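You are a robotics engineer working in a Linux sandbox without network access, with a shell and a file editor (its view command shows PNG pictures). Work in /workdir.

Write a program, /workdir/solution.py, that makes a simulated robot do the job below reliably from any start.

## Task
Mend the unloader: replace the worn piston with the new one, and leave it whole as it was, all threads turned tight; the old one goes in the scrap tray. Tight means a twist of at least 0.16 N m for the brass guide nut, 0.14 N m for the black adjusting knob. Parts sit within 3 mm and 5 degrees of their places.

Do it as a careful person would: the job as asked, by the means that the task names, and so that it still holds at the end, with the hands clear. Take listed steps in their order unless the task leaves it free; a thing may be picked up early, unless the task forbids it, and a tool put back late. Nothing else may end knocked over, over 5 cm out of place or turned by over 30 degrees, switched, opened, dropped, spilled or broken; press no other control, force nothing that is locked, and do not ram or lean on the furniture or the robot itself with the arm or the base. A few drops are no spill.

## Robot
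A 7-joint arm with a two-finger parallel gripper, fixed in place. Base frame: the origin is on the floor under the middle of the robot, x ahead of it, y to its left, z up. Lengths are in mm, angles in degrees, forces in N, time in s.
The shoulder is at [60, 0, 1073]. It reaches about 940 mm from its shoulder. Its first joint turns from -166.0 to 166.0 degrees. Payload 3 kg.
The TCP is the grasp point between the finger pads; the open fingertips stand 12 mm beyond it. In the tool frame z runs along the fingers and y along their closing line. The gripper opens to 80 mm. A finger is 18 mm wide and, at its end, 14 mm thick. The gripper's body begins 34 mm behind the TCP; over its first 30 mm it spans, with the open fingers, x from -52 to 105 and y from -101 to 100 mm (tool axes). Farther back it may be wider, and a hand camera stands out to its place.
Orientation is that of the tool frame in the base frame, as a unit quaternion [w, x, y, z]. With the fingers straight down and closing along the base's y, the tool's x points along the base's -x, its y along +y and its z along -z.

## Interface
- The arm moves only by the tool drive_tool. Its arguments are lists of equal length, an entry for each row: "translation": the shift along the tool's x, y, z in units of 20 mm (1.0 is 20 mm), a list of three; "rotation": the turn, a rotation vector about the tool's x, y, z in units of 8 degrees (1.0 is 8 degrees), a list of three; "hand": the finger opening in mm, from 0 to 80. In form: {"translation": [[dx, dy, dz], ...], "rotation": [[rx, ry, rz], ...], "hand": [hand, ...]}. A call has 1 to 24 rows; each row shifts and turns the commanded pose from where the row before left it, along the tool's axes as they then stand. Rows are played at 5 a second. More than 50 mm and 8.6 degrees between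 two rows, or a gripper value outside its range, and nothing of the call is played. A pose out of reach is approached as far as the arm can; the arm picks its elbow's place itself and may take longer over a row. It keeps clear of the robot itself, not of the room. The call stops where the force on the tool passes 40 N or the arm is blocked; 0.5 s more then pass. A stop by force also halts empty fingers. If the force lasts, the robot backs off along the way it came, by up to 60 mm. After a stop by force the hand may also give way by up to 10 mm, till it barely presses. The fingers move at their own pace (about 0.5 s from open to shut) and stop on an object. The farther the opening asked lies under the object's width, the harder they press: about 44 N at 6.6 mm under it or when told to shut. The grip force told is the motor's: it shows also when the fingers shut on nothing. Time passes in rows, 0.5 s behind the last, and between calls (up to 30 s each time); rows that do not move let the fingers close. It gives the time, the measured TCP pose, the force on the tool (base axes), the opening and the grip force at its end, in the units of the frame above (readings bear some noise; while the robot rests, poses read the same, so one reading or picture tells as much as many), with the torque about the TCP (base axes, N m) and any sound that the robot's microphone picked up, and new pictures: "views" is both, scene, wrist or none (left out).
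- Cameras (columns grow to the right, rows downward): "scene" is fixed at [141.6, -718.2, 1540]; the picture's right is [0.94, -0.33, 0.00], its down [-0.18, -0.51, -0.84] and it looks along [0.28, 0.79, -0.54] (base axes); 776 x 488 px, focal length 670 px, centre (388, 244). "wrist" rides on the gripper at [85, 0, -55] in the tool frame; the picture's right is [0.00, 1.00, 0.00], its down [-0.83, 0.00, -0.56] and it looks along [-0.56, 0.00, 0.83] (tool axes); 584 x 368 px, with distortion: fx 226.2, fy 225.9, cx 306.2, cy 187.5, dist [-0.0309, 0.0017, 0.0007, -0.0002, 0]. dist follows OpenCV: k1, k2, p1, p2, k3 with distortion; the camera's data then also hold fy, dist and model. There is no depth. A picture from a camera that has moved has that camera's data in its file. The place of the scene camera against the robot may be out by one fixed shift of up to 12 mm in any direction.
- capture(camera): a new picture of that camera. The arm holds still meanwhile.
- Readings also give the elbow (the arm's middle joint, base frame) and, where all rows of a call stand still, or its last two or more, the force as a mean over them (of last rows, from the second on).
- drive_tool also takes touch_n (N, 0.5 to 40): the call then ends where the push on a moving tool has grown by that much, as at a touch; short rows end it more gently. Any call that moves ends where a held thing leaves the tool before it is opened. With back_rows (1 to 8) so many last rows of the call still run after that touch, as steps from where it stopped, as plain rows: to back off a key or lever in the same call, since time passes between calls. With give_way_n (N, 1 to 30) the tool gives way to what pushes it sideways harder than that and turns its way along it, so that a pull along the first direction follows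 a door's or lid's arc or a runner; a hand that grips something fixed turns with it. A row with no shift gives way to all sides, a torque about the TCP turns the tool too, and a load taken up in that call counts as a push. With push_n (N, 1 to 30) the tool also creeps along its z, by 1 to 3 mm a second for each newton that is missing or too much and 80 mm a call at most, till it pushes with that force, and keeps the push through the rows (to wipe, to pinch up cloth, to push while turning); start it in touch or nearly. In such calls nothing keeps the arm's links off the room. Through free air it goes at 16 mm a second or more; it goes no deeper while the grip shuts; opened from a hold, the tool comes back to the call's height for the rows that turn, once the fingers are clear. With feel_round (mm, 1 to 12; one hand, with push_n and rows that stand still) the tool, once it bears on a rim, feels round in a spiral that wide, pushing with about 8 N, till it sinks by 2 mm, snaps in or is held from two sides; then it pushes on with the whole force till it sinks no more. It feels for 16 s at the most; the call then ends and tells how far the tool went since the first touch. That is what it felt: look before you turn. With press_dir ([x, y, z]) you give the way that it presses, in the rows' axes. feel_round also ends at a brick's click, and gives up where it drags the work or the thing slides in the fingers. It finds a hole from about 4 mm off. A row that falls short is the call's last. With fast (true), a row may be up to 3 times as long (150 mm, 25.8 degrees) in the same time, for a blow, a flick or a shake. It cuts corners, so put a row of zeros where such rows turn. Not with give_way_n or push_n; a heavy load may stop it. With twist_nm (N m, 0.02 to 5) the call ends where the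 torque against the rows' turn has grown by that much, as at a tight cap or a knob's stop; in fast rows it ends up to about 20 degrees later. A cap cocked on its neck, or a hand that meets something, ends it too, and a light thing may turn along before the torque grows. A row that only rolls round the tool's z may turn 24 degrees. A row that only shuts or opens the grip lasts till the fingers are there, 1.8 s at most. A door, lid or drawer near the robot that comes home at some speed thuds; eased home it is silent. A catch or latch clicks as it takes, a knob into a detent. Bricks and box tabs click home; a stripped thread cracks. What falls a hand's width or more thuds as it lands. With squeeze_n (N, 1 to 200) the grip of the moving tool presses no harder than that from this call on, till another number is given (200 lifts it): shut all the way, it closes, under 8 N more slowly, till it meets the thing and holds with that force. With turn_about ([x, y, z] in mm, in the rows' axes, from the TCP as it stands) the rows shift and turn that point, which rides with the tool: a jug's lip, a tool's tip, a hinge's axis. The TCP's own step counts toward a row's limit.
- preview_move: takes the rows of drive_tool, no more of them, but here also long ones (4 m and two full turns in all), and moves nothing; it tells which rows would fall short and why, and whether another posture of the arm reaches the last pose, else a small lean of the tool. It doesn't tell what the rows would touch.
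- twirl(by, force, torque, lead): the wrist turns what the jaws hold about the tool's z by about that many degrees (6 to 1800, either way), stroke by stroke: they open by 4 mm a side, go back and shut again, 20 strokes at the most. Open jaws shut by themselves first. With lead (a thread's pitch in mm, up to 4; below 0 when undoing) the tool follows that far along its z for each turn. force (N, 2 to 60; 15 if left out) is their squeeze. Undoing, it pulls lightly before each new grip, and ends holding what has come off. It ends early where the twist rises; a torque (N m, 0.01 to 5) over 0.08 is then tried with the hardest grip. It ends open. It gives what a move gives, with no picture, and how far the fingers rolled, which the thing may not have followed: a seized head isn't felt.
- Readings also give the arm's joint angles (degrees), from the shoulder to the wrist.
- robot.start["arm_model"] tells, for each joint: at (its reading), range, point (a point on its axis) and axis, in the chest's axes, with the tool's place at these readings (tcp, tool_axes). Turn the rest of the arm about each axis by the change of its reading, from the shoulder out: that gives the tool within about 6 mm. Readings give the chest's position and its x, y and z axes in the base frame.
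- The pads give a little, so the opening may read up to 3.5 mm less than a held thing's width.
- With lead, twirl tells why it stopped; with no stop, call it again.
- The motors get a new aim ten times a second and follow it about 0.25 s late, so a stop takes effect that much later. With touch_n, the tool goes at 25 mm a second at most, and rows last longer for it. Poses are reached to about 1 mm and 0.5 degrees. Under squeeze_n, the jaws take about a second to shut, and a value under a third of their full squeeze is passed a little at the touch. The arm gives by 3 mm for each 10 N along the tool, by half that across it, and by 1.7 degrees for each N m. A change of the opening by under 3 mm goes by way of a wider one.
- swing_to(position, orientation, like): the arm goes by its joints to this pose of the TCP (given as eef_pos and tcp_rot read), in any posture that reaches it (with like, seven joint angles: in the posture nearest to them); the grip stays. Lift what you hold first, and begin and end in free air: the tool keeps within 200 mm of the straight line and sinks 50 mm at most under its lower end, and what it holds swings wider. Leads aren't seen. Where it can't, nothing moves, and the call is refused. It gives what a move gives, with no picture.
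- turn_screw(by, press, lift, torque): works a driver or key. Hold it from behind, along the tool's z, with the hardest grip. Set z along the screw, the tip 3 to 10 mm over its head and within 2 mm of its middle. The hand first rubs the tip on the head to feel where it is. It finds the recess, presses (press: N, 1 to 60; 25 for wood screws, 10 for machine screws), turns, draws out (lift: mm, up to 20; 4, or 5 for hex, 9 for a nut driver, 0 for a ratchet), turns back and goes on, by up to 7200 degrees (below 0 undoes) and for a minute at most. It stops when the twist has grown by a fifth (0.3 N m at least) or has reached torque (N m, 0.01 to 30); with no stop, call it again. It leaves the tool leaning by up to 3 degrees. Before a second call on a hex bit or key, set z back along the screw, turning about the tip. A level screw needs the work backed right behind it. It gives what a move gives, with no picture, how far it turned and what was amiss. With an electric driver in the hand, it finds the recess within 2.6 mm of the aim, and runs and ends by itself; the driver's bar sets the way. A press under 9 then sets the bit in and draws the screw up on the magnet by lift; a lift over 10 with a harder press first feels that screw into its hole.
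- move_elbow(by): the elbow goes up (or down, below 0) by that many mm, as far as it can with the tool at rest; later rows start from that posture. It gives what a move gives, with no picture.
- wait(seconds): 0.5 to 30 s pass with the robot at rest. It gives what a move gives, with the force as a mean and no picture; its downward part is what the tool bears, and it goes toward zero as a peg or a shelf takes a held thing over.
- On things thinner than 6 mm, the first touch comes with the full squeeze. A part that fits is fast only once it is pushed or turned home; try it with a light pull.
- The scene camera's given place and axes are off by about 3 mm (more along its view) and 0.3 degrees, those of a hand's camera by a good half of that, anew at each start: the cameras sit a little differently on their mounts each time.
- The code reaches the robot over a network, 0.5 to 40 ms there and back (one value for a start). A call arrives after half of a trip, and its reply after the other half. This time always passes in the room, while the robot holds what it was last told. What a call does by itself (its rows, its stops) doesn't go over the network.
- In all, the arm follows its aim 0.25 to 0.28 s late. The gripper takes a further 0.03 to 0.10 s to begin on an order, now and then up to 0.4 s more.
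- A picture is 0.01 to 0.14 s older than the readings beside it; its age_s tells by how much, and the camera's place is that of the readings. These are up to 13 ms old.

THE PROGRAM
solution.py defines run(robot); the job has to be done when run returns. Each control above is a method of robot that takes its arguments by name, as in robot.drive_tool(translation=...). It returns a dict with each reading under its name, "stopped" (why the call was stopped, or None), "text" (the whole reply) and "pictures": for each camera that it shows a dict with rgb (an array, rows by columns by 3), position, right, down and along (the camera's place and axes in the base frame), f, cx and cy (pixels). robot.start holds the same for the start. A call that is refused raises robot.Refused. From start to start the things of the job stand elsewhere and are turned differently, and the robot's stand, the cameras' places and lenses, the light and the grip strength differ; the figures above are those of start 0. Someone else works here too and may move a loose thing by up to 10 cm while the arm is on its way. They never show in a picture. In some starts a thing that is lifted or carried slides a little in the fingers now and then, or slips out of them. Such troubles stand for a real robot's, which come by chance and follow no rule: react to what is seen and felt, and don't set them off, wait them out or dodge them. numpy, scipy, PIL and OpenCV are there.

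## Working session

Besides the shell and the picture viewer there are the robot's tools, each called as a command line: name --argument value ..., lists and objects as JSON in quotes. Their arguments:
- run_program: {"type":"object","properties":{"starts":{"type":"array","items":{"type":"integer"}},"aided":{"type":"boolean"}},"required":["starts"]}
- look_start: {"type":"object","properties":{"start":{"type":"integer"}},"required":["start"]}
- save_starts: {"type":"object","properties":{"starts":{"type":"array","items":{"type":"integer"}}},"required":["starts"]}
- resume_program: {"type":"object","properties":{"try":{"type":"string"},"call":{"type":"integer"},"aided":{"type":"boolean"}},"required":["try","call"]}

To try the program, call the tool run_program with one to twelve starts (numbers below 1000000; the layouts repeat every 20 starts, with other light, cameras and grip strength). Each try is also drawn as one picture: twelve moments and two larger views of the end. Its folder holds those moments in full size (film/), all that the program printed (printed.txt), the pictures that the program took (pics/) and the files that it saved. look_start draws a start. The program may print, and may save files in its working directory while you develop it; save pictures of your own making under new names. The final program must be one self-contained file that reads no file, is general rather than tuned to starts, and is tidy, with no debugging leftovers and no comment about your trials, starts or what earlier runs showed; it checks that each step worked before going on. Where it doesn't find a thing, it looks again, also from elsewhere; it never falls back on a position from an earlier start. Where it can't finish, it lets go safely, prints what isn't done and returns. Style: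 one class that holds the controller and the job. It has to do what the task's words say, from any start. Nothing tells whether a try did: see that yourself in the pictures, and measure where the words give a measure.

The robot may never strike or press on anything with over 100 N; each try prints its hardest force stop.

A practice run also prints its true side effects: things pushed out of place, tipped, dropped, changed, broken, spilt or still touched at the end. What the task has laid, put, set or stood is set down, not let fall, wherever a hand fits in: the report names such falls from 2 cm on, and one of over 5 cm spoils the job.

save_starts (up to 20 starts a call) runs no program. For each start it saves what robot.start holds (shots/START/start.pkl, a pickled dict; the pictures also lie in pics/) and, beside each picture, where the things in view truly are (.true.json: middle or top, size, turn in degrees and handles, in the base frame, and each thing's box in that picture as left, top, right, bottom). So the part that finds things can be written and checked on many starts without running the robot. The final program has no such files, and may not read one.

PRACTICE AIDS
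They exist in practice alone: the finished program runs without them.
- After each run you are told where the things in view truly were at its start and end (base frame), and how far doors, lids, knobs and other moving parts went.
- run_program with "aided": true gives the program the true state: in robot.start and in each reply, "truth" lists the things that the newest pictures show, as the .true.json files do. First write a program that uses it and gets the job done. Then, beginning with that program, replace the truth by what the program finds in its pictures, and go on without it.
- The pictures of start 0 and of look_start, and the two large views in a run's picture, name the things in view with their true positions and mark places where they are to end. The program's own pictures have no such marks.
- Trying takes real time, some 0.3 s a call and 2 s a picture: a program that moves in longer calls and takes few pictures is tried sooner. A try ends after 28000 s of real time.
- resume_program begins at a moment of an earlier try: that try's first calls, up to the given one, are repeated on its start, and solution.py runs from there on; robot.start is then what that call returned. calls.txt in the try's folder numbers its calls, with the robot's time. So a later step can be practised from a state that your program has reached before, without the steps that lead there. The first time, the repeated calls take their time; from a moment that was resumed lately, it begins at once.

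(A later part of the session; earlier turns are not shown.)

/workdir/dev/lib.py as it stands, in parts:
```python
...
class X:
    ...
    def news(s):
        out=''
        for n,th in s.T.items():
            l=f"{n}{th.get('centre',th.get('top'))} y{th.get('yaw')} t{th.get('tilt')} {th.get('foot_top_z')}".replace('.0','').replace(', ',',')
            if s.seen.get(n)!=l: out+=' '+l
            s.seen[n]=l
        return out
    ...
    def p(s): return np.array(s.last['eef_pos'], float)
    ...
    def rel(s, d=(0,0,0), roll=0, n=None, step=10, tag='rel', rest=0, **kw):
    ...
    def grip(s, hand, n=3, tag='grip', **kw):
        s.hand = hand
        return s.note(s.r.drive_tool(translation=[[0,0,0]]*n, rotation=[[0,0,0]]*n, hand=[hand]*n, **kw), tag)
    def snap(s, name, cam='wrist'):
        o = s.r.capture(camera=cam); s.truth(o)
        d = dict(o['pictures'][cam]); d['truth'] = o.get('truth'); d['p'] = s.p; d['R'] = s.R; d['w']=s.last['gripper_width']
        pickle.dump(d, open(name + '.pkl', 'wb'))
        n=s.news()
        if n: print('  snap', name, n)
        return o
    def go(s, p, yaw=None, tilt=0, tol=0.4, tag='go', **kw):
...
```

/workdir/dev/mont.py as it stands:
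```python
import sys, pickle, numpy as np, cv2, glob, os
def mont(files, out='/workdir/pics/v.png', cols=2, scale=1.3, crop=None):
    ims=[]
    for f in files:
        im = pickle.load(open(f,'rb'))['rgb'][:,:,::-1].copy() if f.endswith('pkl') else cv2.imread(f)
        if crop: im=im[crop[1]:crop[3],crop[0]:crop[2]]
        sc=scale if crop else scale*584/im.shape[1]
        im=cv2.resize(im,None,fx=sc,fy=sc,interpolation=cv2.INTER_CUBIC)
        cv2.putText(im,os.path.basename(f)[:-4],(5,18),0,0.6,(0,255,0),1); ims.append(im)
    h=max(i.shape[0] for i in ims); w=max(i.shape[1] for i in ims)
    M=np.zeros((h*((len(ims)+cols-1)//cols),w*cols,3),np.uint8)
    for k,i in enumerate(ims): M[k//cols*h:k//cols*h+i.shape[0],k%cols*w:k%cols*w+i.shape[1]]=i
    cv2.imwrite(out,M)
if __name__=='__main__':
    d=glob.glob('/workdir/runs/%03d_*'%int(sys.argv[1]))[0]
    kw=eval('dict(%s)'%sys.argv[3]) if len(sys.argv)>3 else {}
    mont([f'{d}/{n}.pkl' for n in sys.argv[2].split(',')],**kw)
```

View /workdir/pics/v.png

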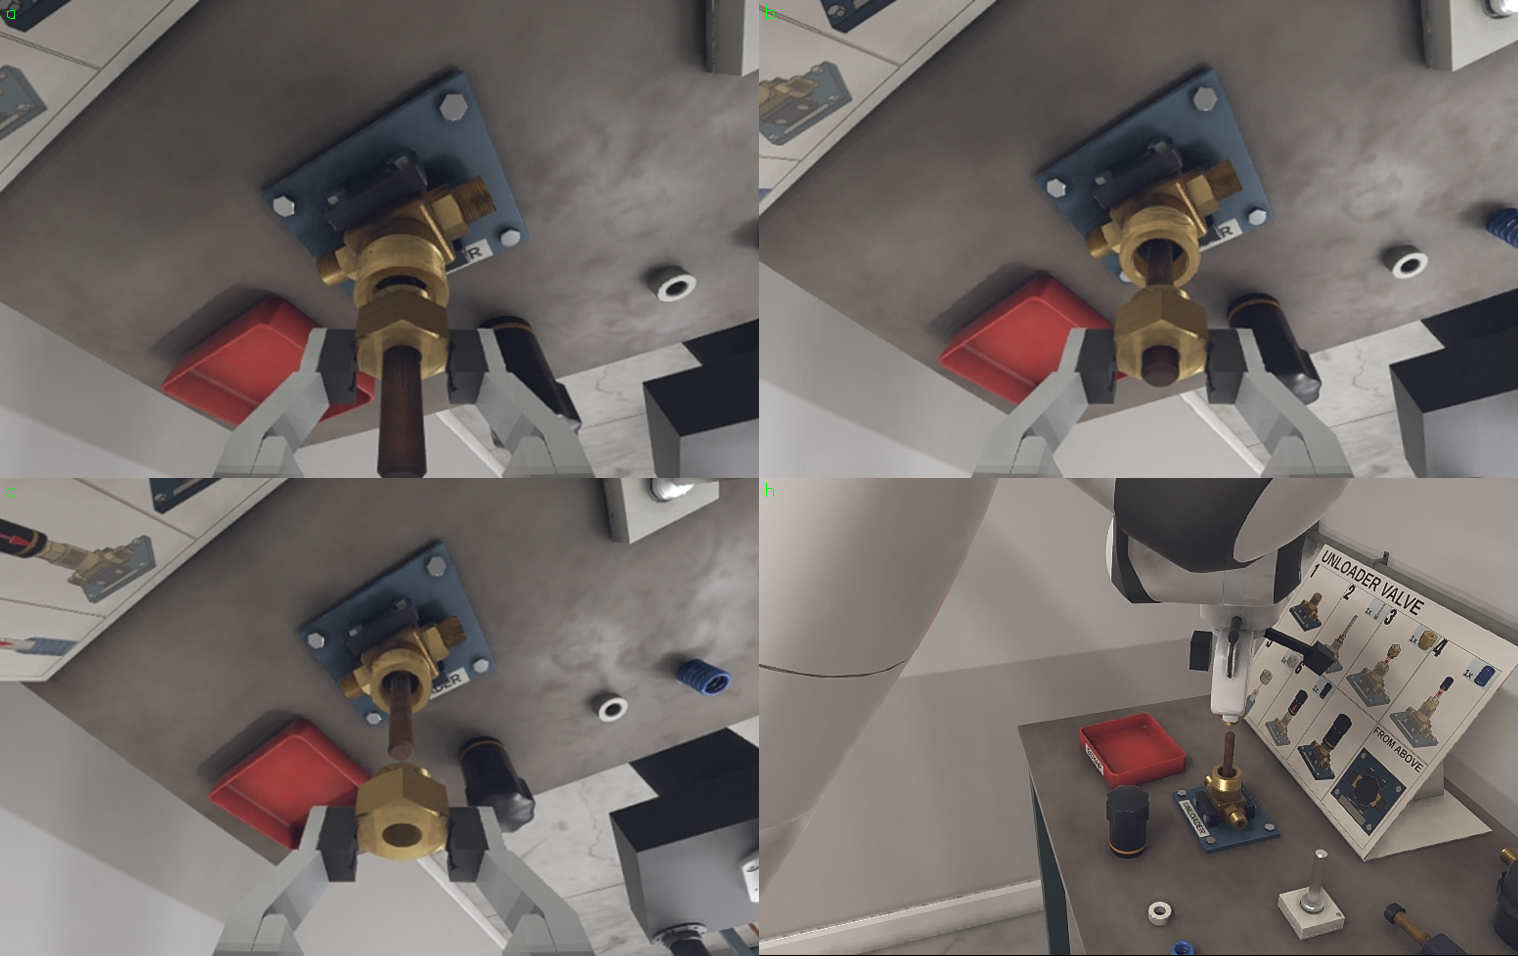

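```bash
cd /workdir && cat > dev/e9.py <<'EOF'
def run(robot):
    s = X(robot); s.news()
    k = np.array([540,350.])
    s.go([k[0]-80, k[1]-175, 900], 0, tol=3,tag=None)
    s.go([k[0]-80, k[1]-175, 757], 0, tol=3,tag=None)
    s.rel([0,0,-15], step=1, touch_n=4); s.snap('a')
    s.grip(50)
    s.rel([0,0,60],step=30,tag=None); s.snap('b')
    s.rel([0,0,90],step=30,tag=None)
    s.go([k[0], k[1], 885], 0, tol=3,tag=None)
    s.go([k[0], k[1], 836], 0, hand=35); 
    s.grip(0,squeeze_n=40)
    s.rel([0,0,60],step=4,touch_n=8); s.snap('c')
    t=s.T['scrap']['top']
    s.go([t[0],t[1],896],0,tol=3,tag=None)
    s.go([t[0],t[1],808],0,tol=3,tag=None)
    s.rel([0,0,-15], step=1, touch_n=4); s.grip(40)
    s.rel([0,0,90],step=30,tag=None)
    s.go([k[0], k[1], 850], 0, tol=3,tag=None); s.snap('d')
    n=s.T['new']['centre']
    s.go([n[0],n[1],850],0,tol=3,tag=None); s.snap('e')
    s.go([n[0],n[1],800],0); s.grip(0); s.snap('f')
    s.rel([0,0,80],step=4,touch_n=8); s.snap('g')
    s.go([k[0], k[1], 880], 0, tol=3,tag=None)
    s.go([k[0], k[1], 871], 0); s.snap('h'); s.snap('i','scene')
    s.rel([0,0,-40], step=2, touch_n=4)
    s.grip(40); s.rel([0,0,50],step=30); s.snap('j')
EOF
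cat dev/lib.py dev/e9.py > solution.py
```

```text
(no output)
```

resume_program --try "010_start15" --call 197 --aided true

```text
start 15: the program ran to its end; ended at 310 s after 46 calls; force stops 0; side effects: none; picture: runs/011_start15/film.png
truly, at the start (base frame, mm): new piston middle [560.0, 160.0, 772.0], turned -90.0 degrees; black adjusting knob middle [540.0, 350.0, 823.0], turned -90.0 degrees; scrap top [462.0, 520.0, 726.0], turned -83.0 degrees; scrap tray middle [462.0, 520.0, 737.0], turned -83.0 degrees; black spray gun middle [603.0, 13.0, 738.0], turned -80.0 degrees; unloader leaflet middle [767.0, 425.0, 855.0], turned -91.0 degrees
truly, at the end (base frame, mm): new piston middle [541.0, 350.0, 808.0], turned -90.0 degrees; blue spring middle [400.0, 141.0, 736.0], turned -89.0 degrees; white thrust collar middle [401.0, 211.0, 727.0], turned -90.0 degrees; brass guide nut middle [461.0, 175.0, 733.0], turned 120.0 degrees; black adjusting knob middle [401.0, 333.0, 761.0], turned 94.0 degrees; worn piston middle [463.0, 519.0, 772.0], turned -90.0 degrees; scrap top [462.0, 520.0, 726.0], turned -83.0 degrees; unloader leaflet middle [767.0, 425.0, 855.0], turned -91.0 degrees; scrap tray middle [462.0, 520.0, 737.0], turned -83.0 degrees; black filter housing middle [770.0, 66.0, 766.0], turned -90.0 degrees; black spray gun middle [603.0, 13.0, 738.0], turned -80.0 degrees
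[rel] t=264 p=[460.3,174.8,750.4] y=-0.2 l=0.2,0.1 F=[-1.1,-0.2,1.8] T=[-0.01,0.03,0.02] w=29.7 g=36 stopped in row 9: TOUCH  nut[461,175,734] y120 t0 [722,745]
[grip] t=265 p=[460.3,174.8,750.4] y=-0.2 l=0.2,0.1 F=[0.1,-0.26,0.19] T=[0.02,0.01,-0.01] w=49.6 g=0   nut[461,175,733] y120 t0 [722,745]
[go1] t=271 p=[540.0,349.9,835.9] y=0.2 l=-0.3,-0.0 F=[0.9,-0.5,-0.2] T=[-0.02,0.02,-0.01] w=34.4 g=0  
[grip] t=272 p=[540.0,350.0,835.8] y=0.2 l=-0.3,-0.0 F=[0.13,-0.19,0.18] T=[0.02,0.02,0.0] w=12.0 g=36  
[rel] t=276 p=[539.7,348.5,893.6] y=0.2 l=-0.3,-0.0 F=[-0.4,0.0,-1.5] T=[0.02,0.0,0.0] w=12.0 g=36   old[540,349,866] y-90 t0 [820,912]
[rel] t=282 p=[462.0,518.7,799.9] y=-0.0 l=0.1,-0.2 F=[-0.1,0.5,-1.7] T=[-0.03,-0.03,0.01] w=12.0 g=36 stopped in row 11: TOUCH  old[462,519,772] y-90 t0 [726,818]
[grip] t=283 p=[462.0,518.7,799.9] y=-0.0 l=0.1,-0.2 F=[0.24,0.04,-0.21] T=[0.0,-0.03,0.02] w=39.7 g=0   old[463,519,772] y-90 t0 [726,818]
[go5] t=293 p=[560.8,159.5,800.2] y=0.0 l=-0.2,0.0 F=[0.1,-0.7,0.6] T=[0.0,0.0,0.0] w=39.7 g=0  
[grip] t=294 p=[560.7,159.6,799.4] y=0.0 l=-0.2,0.0 F=[-0.13,-0.14,0.4] T=[-0.02,0.02,0.01] w=11.5 g=36  
[rel] t=299 p=[560.0,159.6,880.2] y=0.0 l=-0.1,0.0 F=[0.3,0.1,-1.8] T=[-0.01,0.03,0.0] w=11.5 g=36   new[559,160,853] y-90 t0 [807,899]
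[go3] t=303 p=[540.2,350.1,870.7] y=-0.2 l=0.2,-0.0 F=[-0.3,-1.3,-1.3] T=[-0.04,-0.02,0.01] w=11.5 g=36   new[540,350,843] y-90 t0 [797,890]
  snap h  new[540,350,844] y-90 t0 [797,890]
  snap i  new[540,350,844] y-90 t0 [798,890]
[rel] t=308 p=[541.2,350.0,835.3] y=-0.2 l=0.2,-0.0 F=[-0.5,0.3,0.1] T=[0.01,-0.01,0.04] w=11.5 g=36 stopped in row 20: TOUCH  new[540,350,808] y-90 t0 [762,854]
[grip] t=309 p=[541.2,350.1,835.3] y=-0.2 l=0.2,-0.0 F=[-0.09,0.0,-0.13] T=[0.01,-0.01,0.02] w=39.7 g=0   new[541,350,808] y-90 t0 [762,854]
[rel] t=310 p=[541.3,348.8,885.5] y=-0.2 l=0.2,-0.0 F=[0.2,1.4,0.2] T=[-0.01,0.01,-0.01] w=39.7 g=0
```

```bash
cd /workdir; tail -8 runs/011*/calls.txt; python3 dev/mont.py 11 b,c,d,e,g,i
```

```text
236 302.6 s drive_tool
237 303.4 s drive_tool
238 303.4 s capture
239 303.4 s capture
240 308.1 s drive_tool
241 309.4 s drive_tool
242 310.4 s drive_tool
243 310.4 s capture
```

View /workdir/pics/v.png

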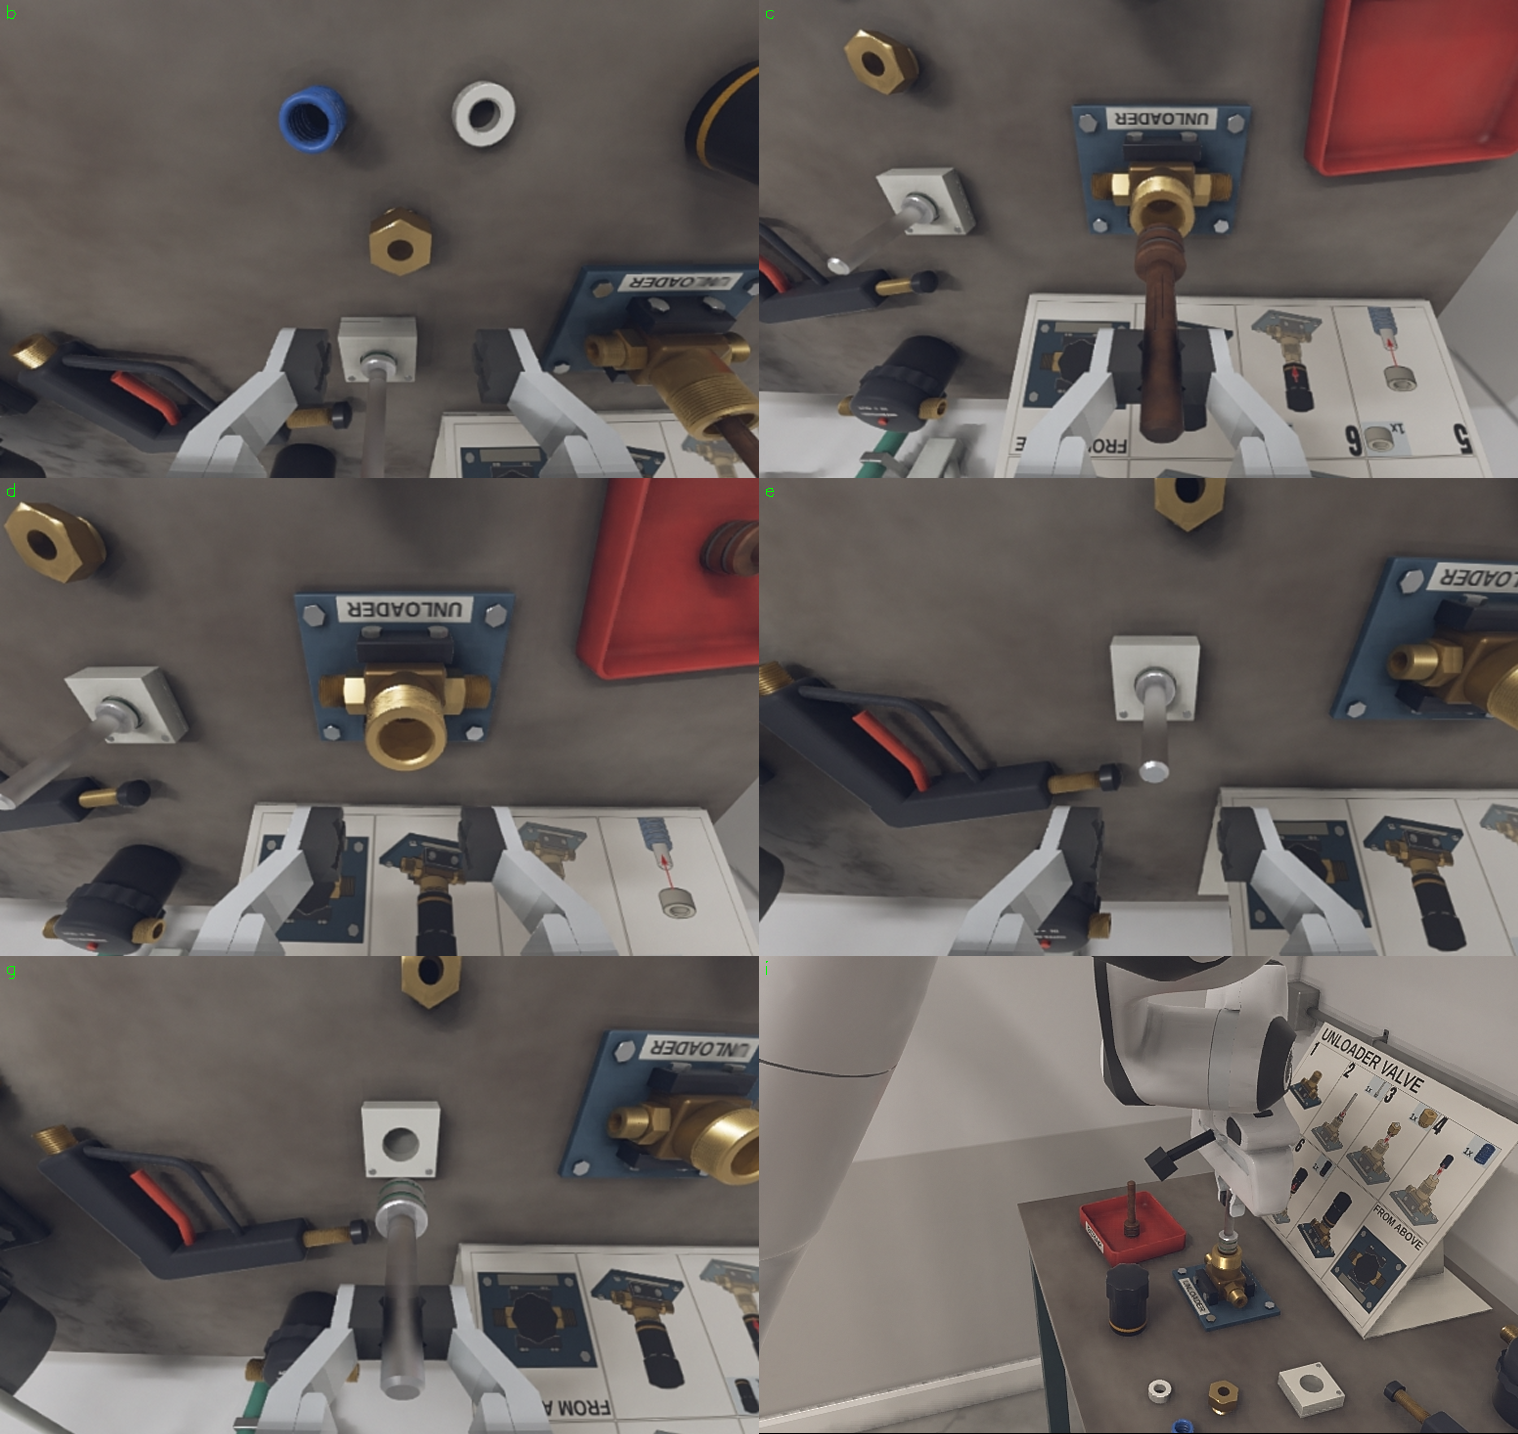

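```bash
cd /workdir && cat > dev/e10.py <<'EOF'
def run(robot):
    s = X(robot); s.news()
    k = np.array([540,350.])
    s.go([460.5, 175, 885], 0, tol=3,tag=None,hand=50)
    s.go([460.5, 175, 770], 0, tol=3,tag=None)
    s.go([460.5, 175, 751], 0); s.grip(0)
    s.rel([0,0,150],step=30,tag=None)
    s.go([k[0], k[1], 900], 170, tol=3,tag=None)
    s.go([k[0], k[1], 887], 170); s.snap('a')
    s.rel([0,0,-20], step=1, touch_n=4); s.snap('b')
    s.rel([0,0,-50], step=2.5, touch_n=5); s.snap('c')
    s.grip(0,n=5,push_n=6)
    for i in range(4):
        s.rel(roll=-45,n=6,push_n=6,twist_nm=.15)
    o=s.rel([0,0,4],n=4,touch_n=5)
EOF
cat dev/lib.py dev/e10.py > solution.py
```

```text
(no output)
```

resume_program --try "011_start15" --call 243 --aided true

```text
start 15: the program ran to its end; ended at 351 s after 29 calls; force stops 0; side effects: uv guide is still touched; picture: runs/012_start15/film.png
truly, at the start (base frame, mm): new piston middle [560.0, 160.0, 772.0], turned -90.0 degrees; black adjusting knob middle [540.0, 350.0, 823.0], turned -90.0 degrees; scrap top [462.0, 520.0, 726.0], turned -83.0 degrees; scrap tray middle [462.0, 520.0, 737.0], turned -83.0 degrees; black spray gun middle [603.0, 13.0, 738.0], turned -80.0 degrees; unloader leaflet middle [767.0, 425.0, 855.0], turned -91.0 degrees
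truly, at the end (base frame, mm): new piston middle [541.0, 350.0, 808.0], turned -90.0 degrees; blue spring middle [400.0, 141.0, 736.0], turned -89.0 degrees; white thrust collar middle [401.0, 211.0, 727.0], turned -90.0 degrees; brass guide nut middle [540.0, 350.0, 803.0], turned 110.0 degrees; black adjusting knob middle [401.0, 333.0, 761.0], turned 94.0 degrees; worn piston middle [463.0, 519.0, 772.0], turned -90.0 degrees; scrap top [462.0, 520.0, 726.0], turned -83.0 degrees; scrap tray middle [462.0, 520.0, 737.0], turned -83.0 degrees; unloader leaflet middle [767.0, 425.0, 855.0], turned -91.0 degrees; black filter housing middle [770.0, 66.0, 766.0], turned -90.0 degrees; black spray gun middle [603.0, 13.0, 738.0], turned -80.0 degrees
[go5] t=318 p=[460.8,175.2,751.0] y=-0.0 l=0.3,-0.1 F=[-0.3,-0.3,-0.1] T=[0.01,-0.02,0.0] w=49.4 g=0  
[grip] t=319 p=[460.5,174.8,750.8] y=-0.0 l=0.3,-0.1 F=[-0.19,-0.24,-0.08] T=[0.01,0.02,0.02] w=29.5 g=36   nut[461,175,734] y120 t0 [722,745]
[go5] t=332 p=[540.8,350.5,887.3] y=170.0 l=0.1,-0.1 F=[0.2,0.1,-0.4] T=[0.01,-0.01,0.03] w=29.5 g=36   nut[540,350,870] y-70 t0 [858,882]
[rel] t=336 p=[539.2,350.3,867.2] y=170.0 l=0.1,-0.1 F=[0.4,-0.3,-0.7] T=[0.0,-0.03,0.02] w=29.5 g=36   new[540,350,808] y-90 t1 [762,854] nut[539,350,850] y-70 t0 [838,862]
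  snap b  nut[539,350,850] y-70 t0 [838,861]
[rel] t=341 p=[540.4,349.8,821.5] y=169.9 l=-0.0,-0.1 F=[0.0,-0.1,0.8] T=[0.0,0.05,-0.01] w=29.5 g=36 stopped in row 20: TOUCH  new[541,350,808] y-90 t0 [762,854] nut[540,350,804] y-70 t0 [793,816]
[grip] t=342 p=[540.4,349.9,821.5] y=169.9 l=-0.0,-0.2 F=[0.2,-3.21,4.56] T=[-0.06,0.01,0.02] w=29.5 g=36  
[rel] t=344 p=[540.2,349.7,821.2] y=125.0 l=0.1,-0.3 F=[0.5,-5.9,4.1] T=[0.01,0.13,-0.01] w=29.5 g=36   nut[540,350,804] y-115 t0 [792,815]
[rel] t=346 p=[540.0,349.6,821.1] y=80.0 l=-0.2,-0.1 F=[-3.8,-4.0,4.7] T=[-0.02,0.03,0.0] w=29.5 g=36   nut[540,350,804] y-160 t0 [792,815]
[rel] t=348 p=[539.6,349.9,820.7] y=34.9 l=0.0,-0.1 F=[-2.7,-4.7,6.5] T=[-0.07,0.01,0.02] w=29.5 g=36   nut[540,350,804] y155 t0 [792,815]
[rel] t=350 p=[539.6,350.1,820.5] y=-9.8 l=-0.1,-0.1 F=[-4.1,-3.3,4.2] T=[-0.01,0.03,0.04] w=29.5 g=36   nut[540,350,803] y110 t0 [792,815]
[rel] t=351 p=[539.6,350.1,820.6] y=-9.8 l=-0.1,-0.1 F=[0.3,-1.1,-0.7] T=[-0.04,-0.01,0.0] w=29.5 g=36 stopped in row 4: TOUCH
```

```bash
cd /workdir; tail -13 runs/012*/calls.txt
```

```text
260 330.9 s drive_tool
261 331.6 s drive_tool
262 331.6 s capture
263 336.2 s drive_tool
264 336.2 s capture
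265 340.7 s drive_tool
266 340.8 s capture
267 342.3 s drive_tool
268 344.1 s drive_tool
269 345.8 s drive_tool
270 347.8 s drive_tool
271 349.5 s drive_tool
272 351.1 s drive_tool
```

```bash
cd /workdir && cat > dev/e11.py <<'EOF'
def run(robot):
    s = X(robot); s.news()
    k = np.array([540,350.])
    for i in range(7):
        s.grip(42,n=1,tag=None); s.rel(roll=180,n=8,tag=None); s.go([k[0],k[1],821.2],170,tag=None); s.grip(0,tag=None)
        o=s.rel([0,0,-.75],roll=-180,n=23,twist_nm=.15)
        if o['stopped']: break
    y=s.yaw
    if y<60:
        s.grip(42,n=1,tag=None); s.rel(roll=120,n=8,tag=None); s.go([k[0],k[1],820.6],y+120,tag=None); s.grip(0)
    for i in range(15):
        s.rel(roll=-2,rest=2)
        if s.last['torque'][2]>.36: break
    s.grip(45,tag=None); s.rel([0,0,65],step=20,tag=None)
    for n,zg,zs,zp in (('spring',741.5,877,830.5),('collar',735,871,852)):
        c=s.T[n]['centre']
        s.go([c[0],c[1],890],0,tol=3,tag=None); s.go([c[0],c[1],770],0,tol=3,tag=None); s.go([c[0],c[1],zg],0,tag=None); s.grip(0,squeeze_n=20)
        s.rel([0,0,150],step=30,tag=None); s.go([k[0], k[1], 890], 0, tol=3,tag=None); s.go([k[0], k[1], zs], 0,tag=None); s.snap(n)
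        s.rel([0,0,zp-zs-3], step=2.5, touch_n=4); s.grip(45,tag=None); s.rel([0,0,60],step=20)
EOF
cat dev/lib.py dev/e11.py | sed "s/s.go(\[c\[0\],c\[1\],770\],0,/s.go([c[0],c[1],770],90*(n=='collar'),/; s/s.go(\[c\[0\],c\[1\],zg\],0,/s.go([c[0],c[1],zg],90*(n=='collar'),/; s/s.go(\[c\[0\],c\[1\],890\],0,/s.go([c[0],c[1],890],90*(n=='collar'),/" > solution.py
```

```text
(no output)
```

resume_program --try "012_start15" --call 272 --aided true

```text
start 15: the program ran to its end; ended at 489 s after 102 calls; force stops 0; side effects: none; picture: runs/013_start15/film.png
truly, at the start (base frame, mm): new piston middle [560.0, 160.0, 772.0], turned -90.0 degrees; black adjusting knob middle [540.0, 350.0, 823.0], turned -90.0 degrees; scrap top [462.0, 520.0, 726.0], turned -83.0 degrees; scrap tray middle [462.0, 520.0, 737.0], turned -83.0 degrees; black spray gun middle [603.0, 13.0, 738.0], turned -80.0 degrees; unloader leaflet middle [767.0, 425.0, 855.0], turned -91.0 degrees
truly, at the end (base frame, mm): new piston middle [541.0, 350.0, 808.0], turned -90.0 degrees; blue spring middle [541.0, 350.0, 825.0], turned -90.0 degrees; white thrust collar middle [540.0, 350.0, 845.0], turned 179.0 degrees; brass guide nut middle [540.0, 350.0, 800.0], turned -70.0 degrees; black adjusting knob middle [401.0, 333.0, 761.0], turned 94.0 degrees; worn piston middle [463.0, 519.0, 772.0], turned -90.0 degrees; scrap top [462.0, 520.0, 726.0], turned -83.0 degrees; unloader leaflet middle [767.0, 425.0, 855.0], turned -91.0 degrees; scrap tray middle [462.0, 520.0, 737.0], turned -83.0 degrees; black filter housing middle [770.0, 66.0, 766.0], turned -90.0 degrees; black spray gun middle [603.0, 13.0, 738.0], turned -80.0 degrees
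  nut[540,350,801] y-70 t0 [790,813]
[rel] t=401 p=[539.9,350.0,820.5] y=-10.2 l=-0.2,-0.1 F=[-0.6,-1.3,-0.8] T=[0.02,0.01,-0.02] w=29.3 g=36   nut[540,350,800] y110 t0 [789,812]
[rel] t=416 p=[540.3,350.1,821.1] y=3.4 l=0.0,0.0 F=[-0.5,0.9,-0.9] T=[0.03,0.01,-0.11] w=29.0 g=36 stopped in row 23: the torque grew by the amount asked; the commanded pose is now the measured one  nut[540,350,800] y-57 t0 [788,811]
[grip] t=425 p=[540.1,349.7,820.8] y=123.2 l=0.0,-0.2 F=[0.24,0.14,0.07] T=[-0.04,0.03,0.0] w=29.6 g=36  
[rel] t=426 p=[540.1,349.7,820.7] y=121.7 l=-0.0,-0.3 F=[0.46,-0.44,0.19] T=[0.02,0.01,0.22] w=29.6 g=36   nut[540,350,800] y-58 t0 [788,811]
[rel] t=428 p=[540.1,349.7,820.7] y=119.8 l=0.0,-0.2 F=[1.78,2.43,-0.08] T=[-0.04,0.0,0.19] w=29.6 g=36   nut[540,350,800] y-60 t0 [788,811]
[rel] t=429 p=[540.1,349.6,820.7] y=118.0 l=0.1,-0.2 F=[1.29,2.35,-0.13] T=[-0.05,0.01,0.26] w=29.6 g=36   nut[540,350,800] y-62 t0 [788,811]
[rel] t=430 p=[540.0,349.6,820.7] y=115.9 l=0.0,-0.2 F=[4.3,2.1,-0.06] T=[-0.01,0.02,0.25] w=29.6 g=36   nut[540,350,800] y-64 t0 [788,811]
[rel] t=431 p=[540.0,349.6,820.7] y=113.7 l=0.2,-0.1 F=[4.31,2.5,0.05] T=[0.0,0.09,0.29] w=29.6 g=35   nut[540,350,800] y-66 t0 [788,811]
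[rel] t=432 p=[540.1,349.6,820.7] y=111.5 l=0.2,-0.1 F=[2.65,0.05,0.36] T=[0.0,0.06,0.3] w=29.6 g=36   nut[540,350,800] y-68 t0 [788,811]
[rel] t=433 p=[540.0,349.6,820.7] y=110.0 l=0.2,-0.1 F=[2.7,0.16,0.08] T=[-0.01,0.02,0.33] w=29.6 g=36   nut[540,350,800] y-70 t0 [788,811]
[rel] t=434 p=[540.1,349.5,820.7] y=108.6 l=0.3,-0.2 F=[3.72,-0.14,-0.07] T=[-0.03,-0.01,0.71] w=29.7 g=36  
[grip] t=449 p=[399.0,141.1,741.1] y=0.2 l=0.1,0.1 F=[0.05,0.07,-0.16] T=[0.02,0.02,0.04] w=22.2 g=17  
  snap spring  spring[541,349,872] y-90 t0 [858,886]
[rel] t=463 p=[540.1,349.9,830.0] y=-0.2 l=-0.1,0.0 F=[-0.4,0.1,-0.2] T=[-0.01,0.02,0.02] w=22.2 g=18 stopped in row 20: TOUCH  spring[541,350,825] y-90 t0 [811,839]
[rel] t=465 p=[540.1,349.9,887.7] y=0.2 l=0.1,0.0 F=[0.2,-0.1,-0.3] T=[0.02,0.01,-0.01] w=45.0 g=0  
[grip] t=477 p=[401.1,211.1,734.6] y=90.4 l=0.2,0.1 F=[-0.05,-0.3,-0.04] T=[-0.01,0.01,0.02] w=23.3 g=18   collar[401,211,728] y-90 t0 [722,733]
  snap collar  collar[540,350,864] y179 t0 [858,869]
[rel] t=486 p=[540.2,350.0,851.7] y=-0.1 l=-0.1,-0.3 F=[-0.1,-0.5,0.4] T=[-0.02,-0.03,0.04] w=23.3 g=19 stopped in row 9: TOUCH  collar[540,350,845] y179 t0 [839,850]
[rel] t=488 p=[539.9,349.4,910.8] y=-0.2 l=-0.1,-0.3 F=[0.0,0.6,-0.2] T=[0.0,0.03,0.02] w=45.5 g=0
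```

```bash
cd /workdir; tail -1 runs/013*/calls.txt; head -8 runs/013*/printed.txt
```

```text
374 488.5 s drive_tool
[rel] t=362 p=[540.0,349.9,820.2] y=-10.9 l=-0.1,0.1 F=[-3.2,-2.8,0.8] T=[0.0,-0.04,0.04] w=29.3 g=35   nut[540,350,803] y-70 t0 [791,814]
[rel] t=372 p=[539.8,349.8,820.6] y=-10.8 l=0.0,0.1 F=[-3.2,0.0,0.8] T=[0.04,-0.05,-0.01] w=29.3 g=36   nut[540,350,802] y109 t0 [790,813]
[rel] t=386 p=[540.0,350.0,819.8] y=-10.3 l=-0.0,-0.2 F=[-0.2,-3.3,0.0] T=[0.02,-0.04,0.01] w=29.2 g=36   nut[540,350,801] y-70 t0 [790,813]
[rel] t=401 p=[539.9,350.0,820.5] y=-10.2 l=-0.2,-0.1 F=[-0.6,-1.3,-0.8] T=[0.02,0.01,-0.02] w=29.3 g=36   nut[540,350,800] y110 t0 [789,812]
[rel] t=416 p=[540.3,350.1,821.1] y=3.4 l=0.0,0.0 F=[-0.5,0.9,-0.9] T=[0.03,0.01,-0.11] w=29.0 g=36 stopped in row 23: the torque grew by the amount asked; the commanded pose is now the measured one  nut[540,350,800] y-57 t0 [788,811]
[grip] t=425 p=[540.1,349.7,820.8] y=123.2 l=0.0,-0.2 F=[0.24,0.14,0.07] T=[-0.04,0.03,0.0] w=29.6 g=36  
[rel] t=426 p=[540.1,349.7,820.7] y=121.7 l=-0.0,-0.3 F=[0.46,-0.44,0.19] T=[0.02,0.01,0.22] w=29.6 g=36   nut[540,350,800] y-58 t0 [788,811]
[rel] t=428 p=[540.1,349.7,820.7] y=119.8 l=0.0,-0.2 F=[1.78,2.43,-0.08] T=[-0.04,0.0,0.19] w=29.6 g=36   nut[540,350,800] y-60 t0 [788,811]
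```

```bash
cd /workdir && cat > dev/e12.py <<'EOF'
def run(robot):
    s = X(robot); s.news()
    k = np.array([540,350.])
    c=s.T['knob']['centre']
    s.go([c[0],c[1],910],0,tol=3,tag=None,hand=80); s.go([c[0],c[1],830],0,tol=3,tag=None); s.go([c[0],c[1],788.5],0,tag=None); s.grip(0,squeeze_n=30)
    s.rel([0,0,150],step=30,tag=None); s.go([k[0], k[1], 935], 170, tol=3,tag=None); s.go([k[0], k[1], 925], 170,tag=None); s.snap('a')
    s.rel([0,0,-40], step=3, touch_n=4)
    s.go([k[0], k[1], 885], 170,tag=None)
    s.rel([0,0,-35], step=2, touch_n=4)
    s.grip(0,n=3,push_n=6)
    s.rel(roll=-180,n=20,push_n=6,twist_nm=.15)
    o=s.rel([0,0,4],n=4,touch_n=5)
    for i in range(7):
        z=s.p[2]
        s.grip(70,n=1,tag=None); s.rel(roll=180,n=8,tag=None); s.go([k[0],k[1],z],170,tag=None,tol=.8); s.grip(0,n=1,tag=None)
        o=s.rel([0,0,-.75],roll=-180,n=9 if i<4 else 23,twist_nm=.15)
        if o['stopped']: break
    for i in range(30):
        s.rel(roll=-1.5,rest=0)
        if s.last['torque'][2]>1.8 or 'crack' in s.last['text']: break
EOF
cat dev/lib.py dev/e12.py > solution.py
```

```text
(no output)
```

resume_program --try "013_start15" --call 374 --aided true

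```text
start 15: the program ran to its end; ended at 585 s after 77 calls; force stops 0; side effects: uv wheel is still touched; picture: runs/014_start15/film.png
truly, at the start (base frame, mm): new piston middle [560.0, 160.0, 772.0], turned -90.0 degrees; black adjusting knob middle [540.0, 350.0, 823.0], turned -90.0 degrees; scrap top [462.0, 520.0, 726.0], turned -83.0 degrees; scrap tray middle [462.0, 520.0, 737.0], turned -83.0 degrees; black spray gun middle [603.0, 13.0, 738.0], turned -80.0 degrees; unloader leaflet middle [767.0, 425.0, 855.0], turned -91.0 degrees
truly, at the end (base frame, mm): black adjusting knob middle [540.0, 350.0, 823.0], turned -96.0 degrees; worn piston middle [463.0, 519.0, 772.0], turned -90.0 degrees; scrap top [462.0, 520.0, 726.0], turned -83.0 degrees; scrap tray middle [462.0, 520.0, 737.0], turned -83.0 degrees; unloader leaflet middle [767.0, 425.0, 855.0], turned -91.0 degrees; black filter housing middle [770.0, 66.0, 766.0], turned -90.0 degrees; black spray gun middle [603.0, 13.0, 738.0], turned -80.0 degrees
9,851.7] y=-4.0 l=-0.1,0.0 F=[0.3,0.0,1.1] T=[-0.04,-0.01,0.2] w=54.5 g=28   knob[540,350,824] y-91 t0 [784,863]
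[rel] t=570 p=[540.2,349.9,851.7] y=-5.5 l=-0.1,0.0 F=[-0.5,-0.4,-0.5] T=[0.04,0.0,0.25] w=54.5 g=28   knob[540,350,824] y-92 t0 [784,863]
[rel] t=571 p=[540.2,349.9,851.7] y=-7.1 l=-0.1,0.0 F=[-0.1,-0.2,0.1] T=[-0.03,0.02,0.21] w=54.5 g=28   knob[540,350,824] y-94 t0 [784,863]
[rel] t=572 p=[540.2,349.9,851.7] y=-8.6 l=-0.1,0.0 F=[0.8,-0.4,0.1] T=[-0.01,0.0,0.24] w=54.5 g=28   knob[540,350,824] y-96 t0 [784,863]
[rel] t=572 p=[540.2,349.9,851.7] y=-9.5 l=-0.1,0.0 F=[-0.5,-0.5,-0.5] T=[0.0,-0.02,0.43] w=54.5 g=28   knob[540,350,823] y-96 t0 [784,863]
[rel] t=573 p=[540.4,349.8,851.7] y=-10.8 l=-0.1,0.0 F=[1.5,0.5,-0.1] T=[0.0,0.0,0.65] w=54.5 g=28  
[rel] t=574 p=[541.2,349.8,851.8] y=-12.3 l=0.5,0.1 F=[2.5,-0.2,0.4] T=[0.03,0.0,0.64] w=54.2 g=28  
[rel] t=574 p=[541.5,349.5,851.6] y=-13.7 l=0.5,-0.1 F=[4.7,-0.1,0.6] T=[-0.03,0.05,0.71] w=54.3 g=27   knob[540,350,824] y-96 t0 [784,863]
[rel] t=575 p=[541.7,349.4,851.6] y=-15.7 l=0.3,-0.0 F=[5.9,1.5,0.5] T=[-0.04,0.0,0.29] w=53.9 g=26  
[rel] t=576 p=[541.4,349.4,851.6] y=-17.2 l=0.3,-0.1 F=[2.7,-0.6,-1.3] T=[-0.01,-0.01,0.31] w=53.8 g=26   knob[540,350,823] y-96 t0 [784,863]
[rel] t=577 p=[541.1,349.5,851.6] y=-18.8 l=0.5,-0.1 F=[3.1,-0.3,-0.7] T=[-0.03,0.04,0.36] w=53.3 g=24  
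[rel] t=578 p=[541.1,349.4,851.5] y=-20.4 l=0.3,-0.2 F=[3.3,-0.1,0.1] T=[-0.02,-0.01,0.28] w=52.8 g=23  
[rel] t=579 p=[540.7,349.6,851.5] y=-22.4 l=0.0,0.0 F=[3.3,-0.5,-0.9] T=[-0.02,0.01,0.17] w=52.6 g=27  
[rel] t=580 p=[540.4,349.7,851.5] y=-23.5 l=0.1,-0.0 F=[2.6,-1.6,0.2] T=[-0.05,-0.04,0.2] w=52.4 g=26  
[rel] t=580 p=[539.8,350.2,851.6] y=-25.4 l=0.0,0.0 F=[0.2,-0.3,0.5] T=[0.01,-0.01,0.06] w=51.5 g=24  
[rel] t=581 p=[539.8,350.2,851.6] y=-26.7 l=0.0,0.0 F=[0.4,-0.4,0.0] T=[0.0,0.01,0.13] w=51.3 g=22  
[rel] t=582 p=[540.2,350.0,851.7] y=-27.9 l=-0.1,0.0 F=[-0.2,-1.2,0.7] T=[0.06,0.11,0.11] w=50.8 g=26  
[rel] t=582 p=[540.5,349.6,851.8] y=-28.7 l=-0.1,0.0 F=[0.5,-1.7,-1.1] T=[-0.01,0.02,0.72] w=50.6 g=27  
[rel] t=583 p=[540.7,349.5,851.8] y=-29.4 l=0.0,0.0 F=[1.5,-0.3,-0.2] T=[0.01,-0.01,1.15] w=50.6 g=27  
[rel] t=584 p=[540.7,349.5,851.8] y=-30.9 l=0.0,0.0 F=[1.2,-0.9,0.2] T=[0.01,0.02,1.27] w=51.1 g=28  
[rel] t=585 p=[540.2,349.8,851.8] y=-32.0 l=0.0,0.0 F=[-0.9,-0.9,-0.2] T=[0.0,-0.03,1.36] w=51.5 g=30  
[rel] t=586 p=[540.2,349.8,851.8] y=-32.7 l=0.0,0.0 F=[0.5,-1.8,-0.3] T=[0.02,-0.03,1.9] w=51.7 g=30
```

```bash
cd /workdir; tail -1 runs/014*/calls.txt; head -22 runs/014*/printed.txt
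```

```text
451 585.5 s drive_tool
[grip] t=498 p=[401.1,332.9,788.6] y=-0.1 l=0.2,-0.1 F=[0.08,0.03,0.11] T=[-0.02,0.01,-0.03] w=55.0 g=29   knob[400,333,762] y94 t0 [722,801]
  snap a  knob[541,350,899] y-96 t1 [859,938]
[rel] t=510 p=[540.5,350.4,884.7] y=170.0 l=0.2,-0.1 F=[-0.8,0.4,-0.3] T=[0.01,-0.02,0.02] w=55.0 g=28   knob[541,350,858] y-96 t1 [818,898]
[rel] t=517 p=[539.6,350.1,855.2] y=170.0 l=0.0,0.5 F=[-1.6,-0.7,1.0] T=[-0.05,0.02,0.0] w=55.0 g=29 stopped in row 18: TOUCH  knob[540,350,828] y-96 t0 [788,868]
[grip] t=518 p=[539.6,350.1,855.2] y=170.0 l=0.0,0.5 F=[-3.5,-0.77,3.91] T=[-0.06,0.02,0.03] w=55.0 g=28  
[rel] t=522 p=[540.8,349.7,854.6] y=-9.9 l=0.2,-0.2 F=[-1.6,-1.5,5.5] T=[-0.44,-0.09,0.01] w=54.5 g=28   knob[540,350,827] y84 t0 [788,867]
[rel] t=524 p=[540.8,349.7,854.6] y=-10.0 l=0.2,-0.1 F=[1.2,2.0,-3.8] T=[-0.33,-0.14,-0.03] w=54.5 g=28  
[rel] t=532 p=[539.9,349.7,854.2] y=-10.1 l=0.2,-0.1 F=[-0.3,-0.8,3.0] T=[-0.04,0.02,0.03] w=54.9 g=28   knob[540,350,826] y-96 t0 [787,866]
[rel] t=539 p=[540.6,349.9,853.7] y=-10.9 l=0.1,0.2 F=[1.1,-2.4,1.0] T=[0.24,-0.12,-0.03] w=54.8 g=28   knob[540,350,826] y83 t0 [786,865]
[rel] t=547 p=[539.4,350.1,853.1] y=-10.7 l=0.2,-0.2 F=[-3.9,2.4,-0.2] T=[-0.11,-0.19,-0.04] w=54.5 g=29   knob[540,350,825] y-97 t0 [785,865]
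[rel] t=554 p=[539.7,350.0,852.3] y=-11.0 l=0.2,-0.1 F=[-1.4,4.5,1.0] T=[-0.57,-0.04,0.04] w=54.8 g=28   knob[540,350,824] y83 t0 [785,864]
[rel] t=566 p=[540.2,349.9,851.7] y=2.7 l=-0.1,-0.0 F=[-1.1,1.2,0.3] T=[-0.06,0.06,-0.07] w=54.5 g=28 stopped in row 23: the torque grew by the amount asked; the commanded pose is now the measured one  knob[540,350,824] y-84 t0 [784,863]
[rel] t=566 p=[540.2,349.9,851.7] y=2.1 l=-0.1,-0.0 F=[0.1,-0.4,-0.6] T=[0.03,0.0,0.2] w=54.5 g=29   knob[540,350,824] y-85 t0 [784,863]
[rel] t=567 p=[540.2,349.9,851.7] y=0.6 l=-0.1,-0.0 F=[-0.3,-0.1,0.3] T=[0.02,-0.02,0.17] w=54.5 g=28   knob[540,350,824] y-86 t0 [784,863]
[rel] t=568 p=[540.2,349.9,851.7] y=-1.3 l=-0.1,0.0 F=[-0.2,0.3,-0.3] T=[-0.02,0.0,0.24] w=54.5 g=28   knob[540,350,824] y-88 t0 [784,863]
[rel] t=568 p=[540.2,349.9,851.7] y=-2.5 l=-0.1,0.0 F=[-0.2,0.4,-0.2] T=[0.02,0.01,0.19] w=54.5 g=28   knob[540,350,824] y-89 t0 [784,863]
[rel] t=569 p=[540.2,349.9,851.7] y=-4.0 l=-0.1,0.0 F=[0.3,0.0,1.1] T=[-0.04,-0.01,0.2] w=54.5 g=28   knob[540,350,824] y-91 t0 [784,863]
[rel] t=570 p=[540.2,349.9,851.7] y=-5.5 l=-0.1,0.0 F=[-0.5,-0.4,-0.5] T=[0.04,0.0,0.25] w=54.5 g=28   knob[540,350,824] y-92 t0 [784,863]
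[rel] t=571 p=[540.2,349.9,851.7] y=-7.1 l=-0.1,0.0 F=[-0.1,-0.2,0.1] T=[-0.03,0.02,0.21] w=54.5 g=28   knob[540,350,824] y-94 t0 [784,863]
[rel] t=572 p=[540.2,349.9,851.7] y=-8.6 l=-0.1,0.0 F=[0.8,-0.4,0.1] T=[-0.01,0.0,0.24] w=54.5 g=28   knob[540,350,824] y-96 t0 [784,863]
[rel] t=572 p=[540.2,349.9,851.7] y=-9.5 l=-0.1,0.0 F=[-0.5,-0.5,-0.5] T=[0.0,-0.02,0.43] w=54.5 g=28   knob[540,350,823] y-96 t0 [784,863]
[rel] t=573 p=[540.4,349.8,851.7] y=-10.8 l=-0.1,0.0 F=[1.5,0.5,-0.1] T=[0.0,0.0,0.65] w=54.5 g=28  
```

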